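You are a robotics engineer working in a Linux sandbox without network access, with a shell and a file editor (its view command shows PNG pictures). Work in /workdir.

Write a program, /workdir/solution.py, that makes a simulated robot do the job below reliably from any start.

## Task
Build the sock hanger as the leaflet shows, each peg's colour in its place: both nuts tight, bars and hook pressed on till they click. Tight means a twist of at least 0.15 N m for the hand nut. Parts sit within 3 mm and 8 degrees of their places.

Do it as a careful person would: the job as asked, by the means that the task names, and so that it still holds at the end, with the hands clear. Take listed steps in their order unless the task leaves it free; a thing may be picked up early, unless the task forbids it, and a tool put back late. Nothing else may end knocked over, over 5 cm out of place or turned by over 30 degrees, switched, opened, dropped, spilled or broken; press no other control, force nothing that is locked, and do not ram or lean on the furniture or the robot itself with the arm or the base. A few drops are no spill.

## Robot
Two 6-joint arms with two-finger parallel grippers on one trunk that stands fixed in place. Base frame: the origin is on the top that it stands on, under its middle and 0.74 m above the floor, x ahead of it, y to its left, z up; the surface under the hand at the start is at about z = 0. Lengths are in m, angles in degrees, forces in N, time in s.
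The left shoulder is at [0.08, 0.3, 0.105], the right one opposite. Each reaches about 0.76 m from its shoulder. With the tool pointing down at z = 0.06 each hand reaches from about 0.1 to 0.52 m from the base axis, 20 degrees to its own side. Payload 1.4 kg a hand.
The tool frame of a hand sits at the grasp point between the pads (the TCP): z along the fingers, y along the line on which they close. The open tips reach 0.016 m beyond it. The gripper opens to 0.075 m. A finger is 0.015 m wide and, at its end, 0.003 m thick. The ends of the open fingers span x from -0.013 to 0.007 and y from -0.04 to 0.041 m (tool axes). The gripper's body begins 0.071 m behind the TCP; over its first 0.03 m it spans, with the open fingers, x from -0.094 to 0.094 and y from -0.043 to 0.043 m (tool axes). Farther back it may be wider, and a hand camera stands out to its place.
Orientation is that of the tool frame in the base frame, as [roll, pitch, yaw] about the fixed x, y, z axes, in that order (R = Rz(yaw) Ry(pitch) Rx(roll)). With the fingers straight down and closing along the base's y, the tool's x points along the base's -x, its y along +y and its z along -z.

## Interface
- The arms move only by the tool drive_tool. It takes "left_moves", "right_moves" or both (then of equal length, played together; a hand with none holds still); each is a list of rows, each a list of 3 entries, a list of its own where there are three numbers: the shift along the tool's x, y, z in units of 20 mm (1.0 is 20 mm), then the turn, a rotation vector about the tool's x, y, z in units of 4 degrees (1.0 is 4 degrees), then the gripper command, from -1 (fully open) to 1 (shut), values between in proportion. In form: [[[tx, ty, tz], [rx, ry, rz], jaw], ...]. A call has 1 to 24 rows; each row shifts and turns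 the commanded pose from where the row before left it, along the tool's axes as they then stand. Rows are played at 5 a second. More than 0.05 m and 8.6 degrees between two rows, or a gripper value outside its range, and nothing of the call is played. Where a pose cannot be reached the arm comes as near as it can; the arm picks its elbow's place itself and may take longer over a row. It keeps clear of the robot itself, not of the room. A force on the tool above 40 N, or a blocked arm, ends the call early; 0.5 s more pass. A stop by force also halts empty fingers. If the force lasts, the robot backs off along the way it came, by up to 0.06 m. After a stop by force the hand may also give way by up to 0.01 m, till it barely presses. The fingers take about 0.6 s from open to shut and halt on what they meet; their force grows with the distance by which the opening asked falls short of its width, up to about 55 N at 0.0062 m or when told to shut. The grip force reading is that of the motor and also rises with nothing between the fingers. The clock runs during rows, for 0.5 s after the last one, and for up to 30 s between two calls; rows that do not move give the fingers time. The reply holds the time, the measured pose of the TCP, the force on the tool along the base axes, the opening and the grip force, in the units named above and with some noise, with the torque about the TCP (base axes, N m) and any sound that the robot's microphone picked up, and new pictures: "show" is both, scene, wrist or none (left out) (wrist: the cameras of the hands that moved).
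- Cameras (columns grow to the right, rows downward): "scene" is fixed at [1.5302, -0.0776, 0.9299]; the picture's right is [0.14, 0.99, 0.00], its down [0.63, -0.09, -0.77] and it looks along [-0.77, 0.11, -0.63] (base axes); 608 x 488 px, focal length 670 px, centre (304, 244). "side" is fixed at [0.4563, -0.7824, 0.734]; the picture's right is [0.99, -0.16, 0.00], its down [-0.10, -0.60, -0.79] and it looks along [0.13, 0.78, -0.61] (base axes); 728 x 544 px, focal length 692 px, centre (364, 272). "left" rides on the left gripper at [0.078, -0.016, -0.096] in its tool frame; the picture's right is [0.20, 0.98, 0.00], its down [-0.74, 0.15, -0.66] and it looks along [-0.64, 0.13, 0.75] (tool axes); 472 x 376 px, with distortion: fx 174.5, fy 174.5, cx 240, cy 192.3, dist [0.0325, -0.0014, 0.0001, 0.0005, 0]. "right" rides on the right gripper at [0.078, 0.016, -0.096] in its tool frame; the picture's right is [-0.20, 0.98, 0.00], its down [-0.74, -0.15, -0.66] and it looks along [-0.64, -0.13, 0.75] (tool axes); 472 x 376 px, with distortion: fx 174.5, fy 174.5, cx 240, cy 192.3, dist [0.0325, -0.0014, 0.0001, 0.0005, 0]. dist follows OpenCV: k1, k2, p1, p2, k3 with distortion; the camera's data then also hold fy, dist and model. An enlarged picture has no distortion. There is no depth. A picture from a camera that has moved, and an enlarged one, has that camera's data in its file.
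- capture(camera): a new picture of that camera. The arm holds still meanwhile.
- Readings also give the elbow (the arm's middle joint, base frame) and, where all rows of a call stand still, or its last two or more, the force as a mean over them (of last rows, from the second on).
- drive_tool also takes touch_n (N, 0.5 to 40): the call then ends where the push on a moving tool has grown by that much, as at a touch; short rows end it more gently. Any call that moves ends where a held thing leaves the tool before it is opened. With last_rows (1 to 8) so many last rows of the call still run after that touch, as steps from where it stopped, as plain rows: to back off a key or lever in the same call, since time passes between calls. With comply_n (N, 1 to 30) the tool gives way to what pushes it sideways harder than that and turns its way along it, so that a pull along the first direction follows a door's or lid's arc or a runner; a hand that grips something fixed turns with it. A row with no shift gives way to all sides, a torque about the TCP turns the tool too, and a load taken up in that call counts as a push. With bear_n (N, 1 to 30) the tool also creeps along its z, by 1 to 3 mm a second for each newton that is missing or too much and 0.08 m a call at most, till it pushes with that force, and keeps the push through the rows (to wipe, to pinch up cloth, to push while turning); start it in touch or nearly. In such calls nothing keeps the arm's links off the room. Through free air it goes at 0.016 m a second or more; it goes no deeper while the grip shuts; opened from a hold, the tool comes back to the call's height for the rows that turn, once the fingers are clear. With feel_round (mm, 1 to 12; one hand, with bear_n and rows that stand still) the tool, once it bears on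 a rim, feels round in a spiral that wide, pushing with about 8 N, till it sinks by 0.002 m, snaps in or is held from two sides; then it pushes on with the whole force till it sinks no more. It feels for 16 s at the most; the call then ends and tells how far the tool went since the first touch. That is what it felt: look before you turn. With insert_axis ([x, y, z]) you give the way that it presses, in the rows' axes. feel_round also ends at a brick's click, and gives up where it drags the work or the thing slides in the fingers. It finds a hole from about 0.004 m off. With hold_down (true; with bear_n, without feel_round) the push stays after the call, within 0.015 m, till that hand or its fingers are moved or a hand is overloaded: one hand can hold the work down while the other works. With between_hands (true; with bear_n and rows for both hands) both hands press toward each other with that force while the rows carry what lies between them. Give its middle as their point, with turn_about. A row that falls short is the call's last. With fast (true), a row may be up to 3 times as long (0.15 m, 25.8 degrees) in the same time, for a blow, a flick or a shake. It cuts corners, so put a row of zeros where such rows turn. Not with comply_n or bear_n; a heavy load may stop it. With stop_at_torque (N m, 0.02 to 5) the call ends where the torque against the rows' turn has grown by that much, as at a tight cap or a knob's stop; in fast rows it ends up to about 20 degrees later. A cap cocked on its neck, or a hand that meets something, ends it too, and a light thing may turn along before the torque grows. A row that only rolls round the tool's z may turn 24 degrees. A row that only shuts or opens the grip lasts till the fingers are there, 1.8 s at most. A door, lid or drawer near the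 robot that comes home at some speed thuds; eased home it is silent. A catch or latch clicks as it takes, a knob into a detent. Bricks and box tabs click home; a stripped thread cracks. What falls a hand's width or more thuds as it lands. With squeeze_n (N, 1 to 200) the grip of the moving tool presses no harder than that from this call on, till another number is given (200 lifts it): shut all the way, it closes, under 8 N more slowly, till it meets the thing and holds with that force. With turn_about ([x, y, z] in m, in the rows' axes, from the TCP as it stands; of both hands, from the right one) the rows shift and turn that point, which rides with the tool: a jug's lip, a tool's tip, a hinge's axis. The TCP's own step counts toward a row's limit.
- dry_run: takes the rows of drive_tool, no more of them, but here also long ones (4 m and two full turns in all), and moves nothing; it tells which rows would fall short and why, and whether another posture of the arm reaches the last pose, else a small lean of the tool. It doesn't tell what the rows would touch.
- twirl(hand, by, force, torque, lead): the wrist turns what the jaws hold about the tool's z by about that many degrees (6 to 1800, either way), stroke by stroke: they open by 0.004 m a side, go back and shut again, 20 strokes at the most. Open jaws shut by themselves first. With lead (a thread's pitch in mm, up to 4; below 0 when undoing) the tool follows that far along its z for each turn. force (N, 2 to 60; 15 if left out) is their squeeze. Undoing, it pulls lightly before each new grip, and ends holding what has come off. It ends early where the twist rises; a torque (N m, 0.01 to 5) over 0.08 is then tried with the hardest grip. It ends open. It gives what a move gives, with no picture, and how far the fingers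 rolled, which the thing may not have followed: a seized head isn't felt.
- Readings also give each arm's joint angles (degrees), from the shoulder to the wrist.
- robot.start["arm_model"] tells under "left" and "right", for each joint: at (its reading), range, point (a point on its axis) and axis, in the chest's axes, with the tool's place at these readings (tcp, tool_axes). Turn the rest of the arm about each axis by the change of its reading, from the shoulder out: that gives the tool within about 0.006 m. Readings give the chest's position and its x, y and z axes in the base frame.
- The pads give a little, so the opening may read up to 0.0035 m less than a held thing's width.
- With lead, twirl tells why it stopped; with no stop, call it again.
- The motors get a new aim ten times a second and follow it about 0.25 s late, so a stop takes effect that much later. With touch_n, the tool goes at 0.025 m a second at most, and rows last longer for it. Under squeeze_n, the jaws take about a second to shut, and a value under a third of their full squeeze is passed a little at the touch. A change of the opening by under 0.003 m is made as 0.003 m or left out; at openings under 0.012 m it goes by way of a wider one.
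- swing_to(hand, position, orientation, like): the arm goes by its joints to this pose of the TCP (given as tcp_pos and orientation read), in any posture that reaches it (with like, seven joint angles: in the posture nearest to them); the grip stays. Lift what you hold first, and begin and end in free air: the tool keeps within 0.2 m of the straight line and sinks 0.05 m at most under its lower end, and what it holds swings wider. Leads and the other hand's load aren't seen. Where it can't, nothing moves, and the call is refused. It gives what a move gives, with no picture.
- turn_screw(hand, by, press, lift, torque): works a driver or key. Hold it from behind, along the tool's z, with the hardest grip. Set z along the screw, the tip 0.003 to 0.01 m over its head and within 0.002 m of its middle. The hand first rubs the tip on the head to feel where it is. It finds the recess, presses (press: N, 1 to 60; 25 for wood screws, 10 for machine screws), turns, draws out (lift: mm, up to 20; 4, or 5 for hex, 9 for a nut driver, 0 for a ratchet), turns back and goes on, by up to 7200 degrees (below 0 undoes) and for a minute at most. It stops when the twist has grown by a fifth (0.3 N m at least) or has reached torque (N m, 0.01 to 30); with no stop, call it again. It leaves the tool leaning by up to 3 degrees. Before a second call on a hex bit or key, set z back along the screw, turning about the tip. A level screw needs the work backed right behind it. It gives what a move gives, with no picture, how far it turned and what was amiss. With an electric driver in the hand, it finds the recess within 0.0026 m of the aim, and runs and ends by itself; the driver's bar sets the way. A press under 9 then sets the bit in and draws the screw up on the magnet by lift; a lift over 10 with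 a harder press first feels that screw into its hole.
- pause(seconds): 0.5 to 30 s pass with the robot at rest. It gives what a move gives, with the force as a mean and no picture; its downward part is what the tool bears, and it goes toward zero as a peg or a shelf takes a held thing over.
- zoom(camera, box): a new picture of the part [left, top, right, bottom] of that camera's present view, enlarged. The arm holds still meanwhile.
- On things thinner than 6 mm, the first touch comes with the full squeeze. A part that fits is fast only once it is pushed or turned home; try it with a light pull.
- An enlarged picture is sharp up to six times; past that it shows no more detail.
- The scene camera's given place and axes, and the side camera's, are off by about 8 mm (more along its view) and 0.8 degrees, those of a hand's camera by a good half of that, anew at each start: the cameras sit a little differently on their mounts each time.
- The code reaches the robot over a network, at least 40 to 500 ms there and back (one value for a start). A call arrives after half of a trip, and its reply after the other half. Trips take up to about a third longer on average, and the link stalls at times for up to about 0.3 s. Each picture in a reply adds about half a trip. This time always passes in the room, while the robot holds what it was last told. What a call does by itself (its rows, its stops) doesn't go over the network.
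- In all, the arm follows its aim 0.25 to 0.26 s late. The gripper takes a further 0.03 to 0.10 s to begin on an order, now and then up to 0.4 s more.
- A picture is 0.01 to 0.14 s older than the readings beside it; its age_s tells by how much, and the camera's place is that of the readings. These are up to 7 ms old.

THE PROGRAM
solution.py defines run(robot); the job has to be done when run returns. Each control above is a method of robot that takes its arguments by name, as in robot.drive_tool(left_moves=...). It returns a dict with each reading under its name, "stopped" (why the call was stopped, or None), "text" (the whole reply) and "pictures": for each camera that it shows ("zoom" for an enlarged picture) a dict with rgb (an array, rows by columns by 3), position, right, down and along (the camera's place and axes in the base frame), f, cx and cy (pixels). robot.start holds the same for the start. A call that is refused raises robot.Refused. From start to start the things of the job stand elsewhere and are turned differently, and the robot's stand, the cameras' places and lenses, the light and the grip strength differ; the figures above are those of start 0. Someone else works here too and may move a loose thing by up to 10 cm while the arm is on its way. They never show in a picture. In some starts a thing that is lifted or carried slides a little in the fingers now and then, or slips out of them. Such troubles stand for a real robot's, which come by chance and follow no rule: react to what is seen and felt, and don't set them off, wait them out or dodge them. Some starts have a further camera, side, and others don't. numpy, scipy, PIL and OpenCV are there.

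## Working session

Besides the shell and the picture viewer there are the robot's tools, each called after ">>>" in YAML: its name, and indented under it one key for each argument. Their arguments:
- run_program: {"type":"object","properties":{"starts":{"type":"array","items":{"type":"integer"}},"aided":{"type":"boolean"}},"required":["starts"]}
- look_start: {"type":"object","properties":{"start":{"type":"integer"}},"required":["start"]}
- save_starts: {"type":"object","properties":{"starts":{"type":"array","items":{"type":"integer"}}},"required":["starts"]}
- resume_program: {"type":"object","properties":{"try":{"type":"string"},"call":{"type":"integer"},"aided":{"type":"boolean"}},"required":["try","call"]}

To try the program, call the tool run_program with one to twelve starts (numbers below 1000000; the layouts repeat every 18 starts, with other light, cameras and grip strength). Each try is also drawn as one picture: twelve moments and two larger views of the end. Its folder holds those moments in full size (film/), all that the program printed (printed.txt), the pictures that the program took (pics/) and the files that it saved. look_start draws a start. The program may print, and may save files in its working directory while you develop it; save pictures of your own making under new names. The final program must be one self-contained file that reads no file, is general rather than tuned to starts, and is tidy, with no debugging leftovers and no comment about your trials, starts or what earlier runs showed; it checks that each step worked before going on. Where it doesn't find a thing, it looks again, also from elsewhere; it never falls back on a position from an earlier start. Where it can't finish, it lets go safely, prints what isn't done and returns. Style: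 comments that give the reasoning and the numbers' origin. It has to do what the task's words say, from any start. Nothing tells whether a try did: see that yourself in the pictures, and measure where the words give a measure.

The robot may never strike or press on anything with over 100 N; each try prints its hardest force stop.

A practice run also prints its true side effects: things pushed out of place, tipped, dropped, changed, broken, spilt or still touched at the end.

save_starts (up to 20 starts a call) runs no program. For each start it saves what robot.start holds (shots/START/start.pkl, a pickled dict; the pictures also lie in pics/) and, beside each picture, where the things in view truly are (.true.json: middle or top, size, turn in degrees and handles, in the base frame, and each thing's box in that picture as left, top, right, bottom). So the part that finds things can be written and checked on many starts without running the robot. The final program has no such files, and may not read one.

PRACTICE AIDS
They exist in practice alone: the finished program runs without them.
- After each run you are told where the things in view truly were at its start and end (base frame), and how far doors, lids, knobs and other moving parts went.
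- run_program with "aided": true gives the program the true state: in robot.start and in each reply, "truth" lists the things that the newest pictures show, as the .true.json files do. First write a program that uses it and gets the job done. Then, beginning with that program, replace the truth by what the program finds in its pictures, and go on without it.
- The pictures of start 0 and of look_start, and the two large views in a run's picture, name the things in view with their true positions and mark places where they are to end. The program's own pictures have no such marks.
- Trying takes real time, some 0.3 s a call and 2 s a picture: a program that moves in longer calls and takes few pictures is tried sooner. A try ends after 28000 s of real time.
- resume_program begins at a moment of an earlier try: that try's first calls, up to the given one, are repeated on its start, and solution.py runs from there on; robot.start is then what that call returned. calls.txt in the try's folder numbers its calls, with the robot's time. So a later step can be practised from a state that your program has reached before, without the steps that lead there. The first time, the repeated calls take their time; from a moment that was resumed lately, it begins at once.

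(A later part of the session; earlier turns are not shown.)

```bash
cd /workdir && md5sum solution.py dev/final_055.py && ls && wc -l src/* solution.py
```

```text
4431a2078ccbacc58dd930a97003c3f7  solution.py
4431a2078ccbacc58dd930a97003c3f7  dev/final_055.py
dev
pics
runs
shots
solution.py
src
start0
view
   108 src/10_math.py
   137 src/20_shape.py
   345 src/30_vision.py
    98 src/40_kinematics.py
   132 src/50_things.py
   324 src/60_arm.py
   239 src/70_cell.py
   520 src/75_finding.py
   704 src/80_handling.py
   298 src/85_job.py
  2831 solution.py
  5736 total
```

```bash
cd /workdir && diff -ru dev/src_055 src | head -400
```

```text
diff -ru dev/src_055/50_things.py src/50_things.py
--- dev/src_055/50_things.py	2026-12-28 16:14:25.880307402 +0000
+++ src/50_things.py	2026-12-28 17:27:54.459387791 +0000
@@ -5,7 +5,7 @@
 # All sizes are in mm, measured on enlarged pictures. In the frames of the tray (the mat with
 # its wooden holders) and of the spine, x runs along the spine, from the racks to the rails.
 SPINE_TOP, MAT_TOP, RACK_TOP, RAIL_TOP = 88, 8, 76, 20
-TENONS, STUD, SPINE_EYE, BAR_EYE, BEAM = (80, 135), 38, 170.1, 81.8, 14
+TENONS, STUD, SPINE_EYE, BAR_EYE, BAR_END, BEAM = (80, 135), 38, 170.1, 81.8, 94.7, 14
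 TENON_HEIGHT, STUD_HEIGHT, PLATE, COLUMN_TOP, POST_TOP = 10, 24, 7, 46, 59
 PEG_LENGTH, PEG_HEAD, NUT_HEIGHT = 58, 15, 22
 RACK_ROWS, RACK_PITCH = (-228, -272), 46
diff -ru dev/src_055/70_cell.py src/70_cell.py
--- dev/src_055/70_cell.py	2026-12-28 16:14:25.880358952 +0000
+++ src/70_cell.py	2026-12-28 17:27:54.459981831 +0000
@@ -163,7 +163,7 @@
             near = np.nonzero(np.all((high > corners.min(0) - reach) & (low < corners.max(0) + reach), 1))[0]
             if len(near):
                 of_skin[near] = np.minimum(of_skin[near], body.shape.gap(apply(inv(T), points[near]), reach))
-            if body is not arm.foot and corners[:, 2].max() > 0.135:
+            if body.name == 'corners' or (body is not arm.foot and corners[:, 2].max() > 0.135):
                 of_links = np.minimum(of_links, body.shape.gap(apply(inv(T), links), reach + LINK_RADIUS))
         if load is not None and load.shape.radius > 0.15:  # it moves with the arm, so it may come 1 cm nearer to it
             T = tools @ load.T
diff -ru dev/src_055/75_finding.py src/75_finding.py
--- dev/src_055/75_finding.py	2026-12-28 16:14:25.880395582 +0000
+++ src/75_finding.py	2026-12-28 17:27:54.459846171 +0000
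@@ -122,6 +122,8 @@
 CELLS = np.stack(np.meshgrid(np.arange(-0.5, 0.47, CELL), np.arange(-0.36, 0.19, CELL), [0.0], indexing='ij'), -1)[:, :, 0]
 ON_MAT = np.all(np.abs(CELLS[..., :2]) < (0.37, 0.128), -1)
 UNKNOWN_SHAPE = Shape([box(about(0, 740), about(0, 255), (0, SPINE_TOP + STUD_HEIGHT), 'clear', lines='none')])
+# The table's back corners are hardly in view and hold other things, such as a 9 cm tub. The arms keep above them.
+CORNERS_SHAPE = Shape([box(x, (-700, -335), (0, 100), 'clear', lines='none') for x in ((-800, -470), (170, 600))])
 # Postures with the hand off the tray and over the bare table, against which the black fingers show well.
 ASIDE = {'left': [np.array([swing, -20, 95, 72, 0, 0]) * DEG for swing in (60, 40)],
          'right': [np.array([-40, -25, 75, pitch, yaw, 0]) * DEG for pitch, yaw in ((76, 0), (60, -15), (60, 15))]}
@@ -455,6 +457,7 @@
                 raise Trouble('the leaflet is not to be seen')
             self.travel(left, ASIDE['left'][0])
         self.stand_aside(right)
+        self.stand.insert(0, Frame(self.tray.T.copy(), shape=CORNERS_SHAPE, name='corners'))
 
         # Parts in the holders show well from afar; the others are sought from ever more sides.
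         clues = self.fixed_clues([apply(self.tray.T, cube((x, 0, 0.05), (0.2, 0.14, 0.05))) for x in (-0.2, 0.2)])
diff -ru dev/src_055/80_handling.py src/80_handling.py
--- dev/src_055/80_handling.py	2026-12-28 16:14:25.880337862 +0000
+++ src/80_handling.py	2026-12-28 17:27:54.460269701 +0000
@@ -158,6 +158,30 @@
     def world(self):
         return self.base.world() @ shift(z=self.drop) @ self.goal
 
+    def sweep(self, tool, count):
+        """Poses through which the tool goes on from here before it lets go."""
+        return []
+
+
+class Pivot(Station):
+    """No wrist turns far enough to turn a bar over. So the bar is held by an eye and stood on its other end, right
+    side up, at a pitch. Then the hand swings down till its fingers have a slope, and the bar turns in the eased grip."""
+
+    PINCH = shift(z=10 * MM)  # where the pads bear, in the tool's frame
+
+    def __init__(self, spot, pitch, slope, turn=0):
+        self.spot, self.pitch, self.slope, self.foot = spot, pitch, slope, spot.goal @ shift(y=-BAR_END * MM)
+        goal = self.foot @ pose(rot_x(pitch * DEG)) @ pose(rot_z(turn * DEG), (0, BAR_END * MM, 0))
+        super().__init__(spot.base, goal, cost=spot.cost + 4)
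+
+    def sweep(self, tool, count):
+        """The arc widens, so that the bar's foot is dragged along and can't jam. It ends with the tips 6 mm off the ground."""
+        foot, parts = self.base.world() @ self.foot, np.linspace(0, 1, count)
+        T = inv(foot) @ tool @ self.PINCH
+        arc = turns(0, parts * (4.6 * DEG - math.atan2(T[2, 3], T[1, 3]))) @ T[:3, 3] * (1 + 0.06 * parts[:, None])
+        rots = turns(0, parts * (self.slope * DEG - math.atan2(-T[2, 2], -T[1, 2]))) @ T[:3, :3]
+        return foot @ poses(rots, arc) @ inv(self.PINCH)
+
 
 def slid(load, shift_mm, turn_deg):
     """Covariance of a load's pose in the hand: it can slide and turn along the pads, but hardly across them."""
@@ -208,7 +232,8 @@
         """The same for one hold at one station, with a cost for coming near things."""
         T = station.world()
         tool = T @ (hold.reach if station.part else hold.T)
-        tools = np.array([tool, arm.hover(tool) if hold.hover is None else T @ hold.hover, shift(z=station.rise) @ tool])
+        hover = arm.hover(tool) if hold.hover is None else T @ hold.hover
+        tools = np.array([tool, hover, shift(z=station.rise) @ tool, *station.sweep(tool, 7)])
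         cost = self.strain(arm, tools)
         if cost == math.inf or (station.part and station.part.shape.gap(apply(hold.T, arm.skin(hold.width + 4 * MM))).min() < MM):
             return math.inf
@@ -231,8 +256,9 @@
         Ts = np.array([station.world() for station in stations])[:, None]
         tools = np.where(kinds[:, None, None, None], Ts @ [hold.T for hold in holds], Ts @ [hold.reach for hold in holds])
         cost = np.hstack([self.strain(arm, tools[:, :, None]) + 0.1 for arm in arms or self.arms]).astype(np.float32)
-        # A peg that is held by its legs goes into nothing.
+        # A peg that is held by its legs goes into nothing, and a bar can pivot only in fingers that come from beyond its end.
         cost[np.ix_([s.entry > 0 and not s.part for s in stations], [hold.T[2, 3] < 0 for _, hold in grips])] = np.inf
+        cost[np.ix_([isinstance(s, Pivot) for s in stations], [abs(hold.T[1, 3]) < 0.088 for _, hold in grips])] = np.inf
         of_station, of_grip = (np.array(costs, np.float32) for costs in ([s.cost for s in stations], [h.cost for _, h in grips]))
         sure = set()
         while len(sure) < 4000:
@@ -282,6 +308,17 @@
         return [Station(self.tray, seat @ turn, PEG_LENGTH * MM, 4 * MM, 6) for seat in SEATS[name] for turn in places(0, 0, 0)
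                 if np.linalg.norm(taken - seat[:3, 3], axis=1).min() > 0.02]
 
+    def pivots(self, bar):
+        """For each arm and some of the holds on an eye, the pivots at which the arm is most at ease."""
+        pivots = [Pivot(spot, pitch, slope) for spot in self.spots('bar', np.eye(3)) for pitch in (45, 70) for slope in (55, 90, 125)]
+        best = {}
+        for hold in fallen_holds(bar, tilts=(-39, 33, 48, 63)):
+            if hold.T[1, 3] > 0.088:
+                tools = np.array([pivot.sweep(pivot.world() @ hold.T, 3) for pivot in pivots])
+                for arm in self.arms:
+                    best.update(dict.fromkeys(np.argsort(self.strain(arm, tools))[:40]))
+        return [Pivot(pivots[i].spot, pivots[i].pitch, pivots[i].slope, turn) for i in best for turn in (0, 180)]
+
     def righting(self, part, ends):
         """A way to stand a fallen part up, perhaps after laying it where that is easier. Failing that, it is
         let go so far turned up that it topples onto its next face; or it is first fetched into the open."""
@@ -289,6 +326,10 @@
         if not holds:
             return (math.inf,)
         lean = lean_of(T)
+        if part.name == 'bar' and lean > 150 * DEG:
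+            way = self.plan([part], self.pivots(part), holds, self.spots('bar', rot_y(math.pi), 6, 2 * MM))
+            if way[0] < 80:
+                return way
         axis = unit(np.cross(T[:3, 2 if 10 * DEG < lean < 150 * DEG else 0], UP))  # a bar is to roll about its length
         ends = ends + self.relays(part.name)
         for angle, lift, cost in ((70, 13, 30), (60, 6, 40)):  # the more it is turned, the lower the hand's body hangs
@@ -468,6 +509,10 @@
         self.enter(arm, end)
         self.detach(arm, end.base)
         part.T = end.goal.copy()
+        if isinstance(end, Pivot):
+            arm.set_jaws(0, 7)
+            arm.follow(arm.joints(end.sweep(arm.hand.T, 40)), 0.35, free=False)
+            part.T = end.spot.goal @ shift(y=0.01)
         self.back_off(arm, opening_for(arm.held + 2 * MM))
         self.check(arm, part)
 
```

```bash
cd /workdir && sed -n 1,330p src/80_handling.py
```

```text
# ---------------------------------------------------------------- taking and placing

def opening_for(width):
    return max(width + 14 * MM, 0.02)


class Hold:
    """A way to hold a part, in the part's frame: the tool's pose once the jaws are shut (T), while they are
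    open (reach) and, unless it comes from above, before it goes in (hover); and the part's width there."""

    def __init__(self, T, width, cost=0.0, reach=None, hover=None):
        self.T, self.width, self.cost, self.hover = T, width, cost, hover
        self.reach, self.opening = T if reach is None else reach, opening_for(width)


def fingertip(point, heading, tilt):
    """The tool's pose that has the fingers' lowest corner at this point (mm)."""
    return pose(pointing(heading * DEG, tilt * DEG), point * MM) @ shift(-6 * MM, 0, -TIP * MM)


def grasp(point, heading, tilt):
    """Steep fingers cover more of a part when their corner lies back a little, flat ones when it lies ahead."""
    return fingertip(point + rot_z(heading * DEG)[:, 0] * 0.2 * (tilt - 45), heading, tilt)


def places(x, y, z, turns=(0, 180)):
    return [pose(rot_z(turn * DEG), np.array([x, y, z]) * MM) for turn in turns]


def holds(point, width, headings, cost=0.0, askew=(0,), tilts=range(11, 72, 3)):
    """Holds at a point of a part. Coming a little askew adds to the reach; the jaws then turn the part."""
    return [Hold(grasp(point, h, t), width * MM, cost + 0.03 * abs(t - 35) + 0.15 * abs(a), grasp(point, h + a, t))
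            for h in headings for a in askew for t in tilts]


def leaflet_holds():
    """Holds on the board's top edge, with the fingers slanting along it. The hand's camera then hangs only
    3 mm behind the board, so the hand comes rolled away from it and straightens as it goes down.
    Where the arm is too short for a wide approach, a narrower one will do."""
    out = []
    for tilt, x, (roll, height) in itertools.product(range(38, 76, 3), range(-40, 71, 10), ((25, 55), (15, 40))):
        T = pose(pointing(0, tilt * DEG), np.array([x, -BOARD / 2, LEAFLET_SLOPE - 12]) * MM)
        hover = shift(z=height * MM) @ T @ pose(rot_y(-10 * DEG) @ rot_z(-roll * DEG))
        cost = 0.02 * abs(x) + 0.02 * abs(tilt - 56) + 0.2 * max(0, x - 40)  # held far off its middle, it may swing
        out.append(Hold(LEAFLET_BOARD @ T, BOARD * MM, cost + 2 * (roll < 25), hover=LEAFLET_BOARD @ hover))
        out[-1].opening = 0.045
    return out


def bar_holds():
    """Beside the hub, so that the fingers stay clear of the spine, or by an eye where the arm is too short
    for that. With flat fingers on an eye, the hand's camera looks along the bar and can't see the hub."""
    out = []
    for side, (y, width, askew) in itertools.product((-1, 1), ((26, 12.9, 6), (37, 12.9, 6), (48, 12.9, 6), (85, 19.7, 18))):
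        for tilts, cost in ((range(11, 51, 3), y / 60), (range(53, 72, 3), y / 60 + 1.5 * (y > BAR_EYE))):
            out += holds(np.array([0, side * y, 2]), width, [-side * 90], cost, range(-askew, askew + 1, 3), tilts)
    return out


def peg_holds():
    """The flatter the fingers, the more a pull on them bends the wrist. That can wedge a peg in its slot
    if it tips the peg across its width, where it has least play."""
    point, askew = np.array([0, 0, 2]), (0, -5, 5)
    narrow = holds(point, 13.7, (-90, 90), askew=askew)
    for hold in narrow:
        hold.cost += 0.6 * max(0.0, 121 - lean_of(hold.T) / DEG)
    return narrow + holds(point, 23.6, (0, 180), askew=askew, tilts=range(11, 81, 3))


def round_holds(floor, width, headings=range(0, 360, 10)):
    return holds(np.array([0, 0, floor]), width, headings)


HOLDS = {'bar': bar_holds(), 'post': round_holds(22, 15), 'nut': round_holds(8, 22), 'leaflet': leaflet_holds(),
         'hook': round_holds(4, 22, [h + turn for h in (0, 180) for turn in range(-30, 31, 10)]),
         **dict.fromkeys(COLOURS, peg_holds())}
PRESS_HOLDS = {'bar': [Hold(grasp(np.array([0, 0, 5]), heading, tilt), 17 * MM, 0.12 * abs(tilt))
                       for heading in (-90, 90) for tilt in range(-12, 66, 3)], 'hook': HOLDS['hook']}

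# Where a fallen part can be pinched: a point (mm), the line along which the jaws close, and the width there.
ALL_ROUND = turns(2, np.arange(0, 180, 10) * DEG)[:, :, 0]
PINCHES = {'nut': [((0, 0, 15), line, 22) for line in ALL_ROUND] + [((0, 0, 11), UP, NUT_HEIGHT)],
           'post': [((0, 0, 30), line, 15) for line in ALL_ROUND],
           'hook': [((0, 0, 12), line, 22) for line in ALL_ROUND],
           'bar': [((0, y, 7), line, width) for y in (-85, -48, -26, 26, 48, 85)
                   for line, width in (((1, 0, 0), 19.7 if abs(y) > BAR_EYE else 12.9), (UP, BEAM))],
           **dict.fromkeys(COLOURS, [((0, 0, z), line, width)
                                     for z, thick, wide in ((10, 13.7, 23.6), (-13, 10.3, 17.3), (-42, 10.3, 13))
                                     for line, width in (((1, 0, 0), thick), ((0, 1, 0), wide))])}


def fallen_holds(part, askew=(0,), tilts=range(-42, 67, 3)):
    """Holds from above on a part that lies anyhow, with the fingertips 2 mm off the ground."""
    up, out = part.world()[2, :3], []
    for (point, line, width), side in itertools.product(PINCHES[part.name], (-1, 1)):
        point, line = np.array(point) * MM, side * np.array(line)
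        top, slant = unit(up - (up @ line) * line), abs(up @ line)
        tips = cube((0, 0, TIP * MM), (6 * MM, opening_for(width * MM) / 2, 0))
        for tilt in tilts if slant < 0.4 else ():
            T = pose(np.c_[np.cross(line, top), line, top] @ pointing(0, tilt * DEG), point) @ shift(z=(6 - TIP) * MM)
            T[:3, 3] += top * max(0.0, part.shape.lowest(up) + 2 * MM - (apply(T, tips) @ up).min())
            cost = 6 * slant + 0.02 * abs(tilt - 15) + 30 * np.linalg.norm(point - part.shape.middle)
            out += [Hold(T, width * MM, cost + 0.15 * abs(turn), pose(rot_exp(top * turn * DEG), point) @ shift(*-point) @ T)
                    for turn in askew]
    return out


NUT_OPENING = 0.034
APPROACH = 15 * MM
PROUD = {'bar': 7, 'nut': 10, 'hook': 9}  # mm; how far above its place a part may sit before it is driven home
FAIR_COST = dict.fromkeys(COLOURS, 12)  # a dearer way is compared with ways that change the grip


class Push:
    """An arm that pushes what it grips straight down, at a point, and turns it back if it sits askew."""

    SINKING = 8 * MM  # the foam tray mostly gives way by this much at about 3 N, and then is firm

    def __init__(self, arm, point, askew):
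        self.arm, self.start, self.point = arm, shift(*point), apply(inv(arm.hand.T), point)
        self.tool, self.force, self.snapped = pose(rot_z(-askew)) @ inv(self.start) @ arm.hand.T, 0.0, False
        self.most = arm.strength(arm.q, self.point)

    def sunk(self):
        return self.start[2, 3] - apply(self.arm.hand.T, self.point)[2]

    def to(self, force, rock=(0, 0, 0)):
        """Pushes with this force (N), leaning by a rotation vector, and listens for the click."""
        arm = self.arm
        sinking = np.clip(self.sunk(), 0, 2 * self.SINKING) if self.force > 3 < force else min(force / 4, 1) * self.SINKING
        self.force = min(force, self.most)
        arm.bear(self.force * UP, self.point)
        reply = arm.nudge(shift(z=-sinking) @ self.start @ pose(rot_exp(rock)) @ self.tool, free=False)
        self.snapped |= 'snap' in reply.get('heard', '')
        say('  push', arm.side, round(self.force, 1), (apply(arm.hand.T, self.point) - self.start[:3, 3]) @ KIT[:3, :3] * 1e3, rot_log((arm.hand.T @ inv(self.tool))[:3, :3]) @ KIT[:3, :3] / DEG, arm.force, (arm.aim - arm.q) / DEG if arm.aim is not None else None)
        if reply['stopped']:
            self.most = max(15, 0.93 * self.force)

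    def home(self, fast):
        """The least twist on a push fit makes it bind, so the hand rocks round as the force grows."""
        for step in range(28):
            if not self.snapped and not fast:
                self.to(min(7 + 3 * step, 11 + step), rot_z(2.4 * step)[:, 0] * 2 * DEG)
        while self.force > 4:
            self.to(max(4, self.force - 8))


class Station:
    """A pose of a part on a base frame, where it can be taken or left. It goes in straight down,
    first meets the base `entry` above that pose, and is let go `drop` above it."""

    def __init__(self, base, goal, entry=0.0, drop=0.0, cost=0.0, part=None):
        self.base, self.goal, self.entry, self.drop, self.cost, self.part = base, goal, entry, drop, cost, part
        self.rise = entry - drop + APPROACH

    def world(self):
        return self.base.world() @ shift(z=self.drop) @ self.goal

    def sweep(self, tool, count):
        """Poses through which the tool goes on from here before it lets go."""
        return []


class Pivot(Station):
    """No wrist turns far enough to turn a bar over. So the bar is held by an eye and stood on its other end, right
    side up, at a pitch. Then the hand swings down till its fingers have a slope, and the bar turns in the eased grip."""

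    PINCH = shift(z=10 * MM)  # where the pads bear, in the tool's frame

    def __init__(self, spot, pitch, slope, turn=0):
        self.spot, self.pitch, self.slope, self.foot = spot, pitch, slope, spot.goal @ shift(y=-BAR_END * MM)
        goal = self.foot @ pose(rot_x(pitch * DEG)) @ pose(rot_z(turn * DEG), (0, BAR_END * MM, 0))
        super().__init__(spot.base, goal, cost=spot.cost + 4)

    def sweep(self, tool, count):
        """The arc widens, so that the bar's foot is dragged along and can't jam. It ends with the tips 6 mm off the ground."""
        foot, parts = self.base.world() @ self.foot, np.linspace(0, 1, count)
        T = inv(foot) @ tool @ self.PINCH
        arc = turns(0, parts * (4.6 * DEG - math.atan2(T[2, 3], T[1, 3]))) @ T[:3, 3] * (1 + 0.06 * parts[:, None])
        rots = turns(0, parts * (self.slope * DEG - math.atan2(-T[2, 2], -T[1, 2]))) @ T[:3, :3]
        return foot @ poses(rots, arc) @ inv(self.PINCH)


def slid(load, shift_mm, turn_deg):
    """Covariance of a load's pose in the hand: it can slide and turn along the pads, but hardly across them."""
    rot = load.T[:3, :3].T
    rates = np.block([[rot, rot @ np.cross(np.eye(3), load.T[:3, 3]).T], [np.zeros((3, 3)), rot]])
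    return rates @ spread((shift_mm, 0.5, shift_mm), (1, turn_deg, 1)) @ rates.T


def upright(part):
    return lean_of(part.world()) < 35 * DEG


def station_of(part):
    """A peg hangs deep in its slot, and whatever is up on the spine may sit on a stud."""
    if part.name in COLOURS and upright(part):
        deep = PEG_LENGTH - 7
    else:
        deep = 15 * (part.world()[2, 3] > 0.08 or part.name == 'leaflet')
    return Station(part.parent, part.T, deep * MM, part=part)


class Handling(Finder):
    def __init__(self, robot):
        super().__init__(robot)
        self.ends, self.fast = {}, set()  # where each part belongs, and which ones have been driven home
        self.leaflet_home = None  # where the leaflet belongs, while it is away

    # --- planning

    def strain(self, arm, tools):
        """A cost for working at the first of some poses and passing the others, in batches. It grows near
        a joint's stop, and as the elbow straightens: under some 27 degrees the arm scatters and quivers."""
        joints = arm.joints(tools)
        margins = np.maximum(arm.kin.margin(joints), 1e-9)
        margin = np.minimum(margins[..., 0], margins.min(-1) + 4 * DEG)
        cost = (6 * DEG / margin) ** 2 + (38 * DEG / crook(joints).min(-1)) ** 4
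        possible = margins > 1e-9
        for point in arm.extremes:
            possible &= tools[..., 2, :3] @ point + tools[..., 2, 3] > 0
        return np.where(possible.all(-1), cost, np.inf)

    def room_for(self, part, T):
        """The gap between a part, if it were at T, and the other loose things."""
        return min(thing.shape.gap(apply(inv(thing.world()) @ T, SKINS[part.name])).min()
                   for thing in self.things if thing not in (part, self.tray))

    def full_strain(self, arm, station, hold, moved=()):
        """The same for one hold at one station, with a cost for coming near things."""
        T = station.world()
        tool = T @ (hold.reach if station.part else hold.T)
        hover = arm.hover(tool) if hold.hover is None else T @ hold.hover
        tools = np.array([tool, hover, shift(z=station.rise) @ tool, *station.sweep(tool, 7)])
        cost = self.strain(arm, tools)
        if cost == math.inf or (station.part and station.part.shape.gap(apply(hold.T, arm.skin(hold.width + 4 * MM))).min() < MM):
            return math.inf
        if station.part and not np.allclose(hold.reach, hold.T) and self.room_for(station.part, tool @ inv(hold.T)) < 8 * MM:
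            return math.inf  # as the jaws turn the part, it would sweep a neighbour away
        ignore = ([station.part] if station.part else list(moved)) + self.other(arm).bodies()
        gaps = self.gaps(arm, arm.joints(tools), hold.opening, ignore, reach=0.015).min(0)
        if gaps.min() <= 0 or self.gaps(arm, arm.joints(tools[:1]), hold.width, ignore, reach=MM).min() <= 0:
            return math.inf
        # The hand's body and camera, far from the TCP, stray more than the fingers do.
        return cost + max(4 * MM / gaps.min(), 7 * MM / gaps[:len(arm.palm_skin)].min()) ** 2

    def plan(self, parts, ends, holds, relays=(), arms=None):
        """The cheapest way to bring one of the parts to one of the ends, with up to two changes of grip at
        the relays. Returns its cost and its first leg: arm, start, hold and end. Gaps take long to work out,
        so this is done only along the way that looks best so far."""
        stations = [station_of(part) for part in parts] + ends + list(relays)
        kinds = np.repeat([0, 1, 2], [len(parts), len(ends), len(relays)])
        grips = list(itertools.product(arms or self.arms, holds))
        Ts = np.array([station.world() for station in stations])[:, None]
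        tools = np.where(kinds[:, None, None, None], Ts @ [hold.T for hold in holds], Ts @ [hold.reach for hold in holds])
        cost = np.hstack([self.strain(arm, tools[:, :, None]) + 0.1 for arm in arms or self.arms]).astype(np.float32)
        # A peg that is held by its legs goes into nothing, and a bar can pivot only in fingers that come from beyond its end.
        cost[np.ix_([s.entry > 0 and not s.part for s in stations], [hold.T[2, 3] < 0 for _, hold in grips])] = np.inf
        cost[np.ix_([isinstance(s, Pivot) for s in stations], [abs(hold.T[1, 3]) < 0.088 for _, hold in grips])] = np.inf
        of_station, of_grip = (np.array(costs, np.float32) for costs in ([s.cost for s in stations], [h.cost for _, h in grips]))
        sure = set()
        while len(sure) < 4000:
            to_go, legs = np.where(kinds == 1, of_station, np.inf), []
            for _ in range(3 if len(relays) else 1):
                leaving = cost + to_go[:, None]
                taking = cost + (leaving.min(0) + of_grip)
                legs.append((taking.min(1), taking.argmin(1), leaving.argmin(0)))
                to_go = np.where(kinds == 2, legs[-1][0] + of_station, np.inf)
            total, last, at = min((leg[0][i], count, i) for count, leg in enumerate(legs) for i in range(len(parts)))
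            if total == math.inf:
                break
            way = []
            for _, grip, end in legs[last::-1]:
                way += [(at, grip[at]), (end[grip[at]], grip[at])]
                at = way[-1][0]
            if sure.issuperset(way):
                arm, hold = grips[way[0][1]]
                say('plan', parts[0].name, round(total, 1), len(sure), [(grips[g][0].side, (pose_step(self.tray.T, stations[i].world())[:3] * 1e3).round().tolist(), tilt(inv(KIT) @ stations[i].world() @ grips[g][1].T)[:2], round(crook(grips[g][0].joints(shift(z=stations[i].rise) @ stations[i].world() @ (grips[g][1].reach if stations[i].part else grips[g][1].T))) / DEG)) for i, g in way])
                return total, arm, stations[way[0][0]], hold, stations[way[1][0]]
            for i, grip in set(way) - sure:
                cost[i, grip] = self.full_strain(grips[grip][0], stations[i], grips[grip][1], parts * (len(parts) == 1))
            sure.update(way)
        return (math.inf,)

    def spots(self, name, rot, cost=2.5, lift=0.0):
        """Places, free and open from above, for a part with these axes, turned every way: on the mat and,
        a little dearer, on the bare table where the leaflet stood."""
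        rest, ways = pose(rot, (lift - SHAPES[name].lowest(rot[2])) * UP), range(0, 360, 30)
        Ts = np.array([T @ rest for x in range(-340, 341, 40) for y in range(-100, 101, 40) for T in places(x, y, MAT_TOP, ways)])
        outline = (SKINS[name] @ Ts[:, :3, :3].transpose(0, 2, 1) + Ts[:, None, :3, 3]) * (1, 1, 0)
        points = np.hstack([outline + 0.028 * UP, outline + 0.08 * UP])
        gap = np.min([thing.shape.gap(apply(inv(thing.world()) @ self.tray.T, points)).min(1)
                      for thing in self.things if thing.parent not in (arm.hand for arm in self.arms)], 0)
        on_mat = np.all(np.abs(outline[..., :2]) < (0.365, 0.122), (1, 2))
        out = [Station(self.tray, T, cost=cost) for T in Ts[(gap > 0.015) & on_mat]]
        if self.leaflet_home is not None:
            out += [Station(self.tray, inv(self.tray.T) @ self.leaflet_home @ T @ rest, cost=cost + 3)
                    for x in range(-150, 151, 60) for y in (-70, -130) for T in places(x, y, 0, ways)]
        return out

    def relays(self, name):
        """Free places where a part can be left upright for another grip: a rack's slot, or anywhere on the mat."""
        if name not in COLOURS:
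            return self.spots(name, np.eye(3))
        taken = [thing.T[:3, 3] for thing in self.things if thing.parent is self.tray and upright(thing)]
        return [Station(self.tray, seat @ turn, PEG_LENGTH * MM, 4 * MM, 6) for seat in SEATS[name] for turn in places(0, 0, 0)
                if np.linalg.norm(taken - seat[:3, 3], axis=1).min() > 0.02]

    def pivots(self, bar):
        """For each arm and some of the holds on an eye, the pivots at which the arm is most at ease."""
        pivots = [Pivot(spot, pitch, slope) for spot in self.spots('bar', np.eye(3)) for pitch in (45, 70) for slope in (55, 90, 125)]
        best = {}
        for hold in fallen_holds(bar, tilts=(-39, 33, 48, 63)):
            if hold.T[1, 3] > 0.088:
                tools = np.array([pivot.sweep(pivot.world() @ hold.T, 3) for pivot in pivots])
                for arm in self.arms:
                    best.update(dict.fromkeys(np.argsort(self.strain(arm, tools))[:40]))
        return [Pivot(pivots[i].spot, pivots[i].pitch, pivots[i].slope, turn) for i in best for turn in (0, 180)]

    def righting(self, part, ends):
        """A way to stand a fallen part up, perhaps after laying it where that is easier. Failing that, it is
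        let go so far turned up that it topples onto its next face; or it is first fetched into the open."""
        T, holds = inv(self.tray.T) @ part.world(), fallen_holds(part)
        if not holds:
            return (math.inf,)
        lean = lean_of(T)
        if part.name == 'bar' and lean > 150 * DEG:
            way = self.plan([part], self.pivots(part), holds, self.spots('bar', rot_y(math.pi), 6, 2 * MM))
```

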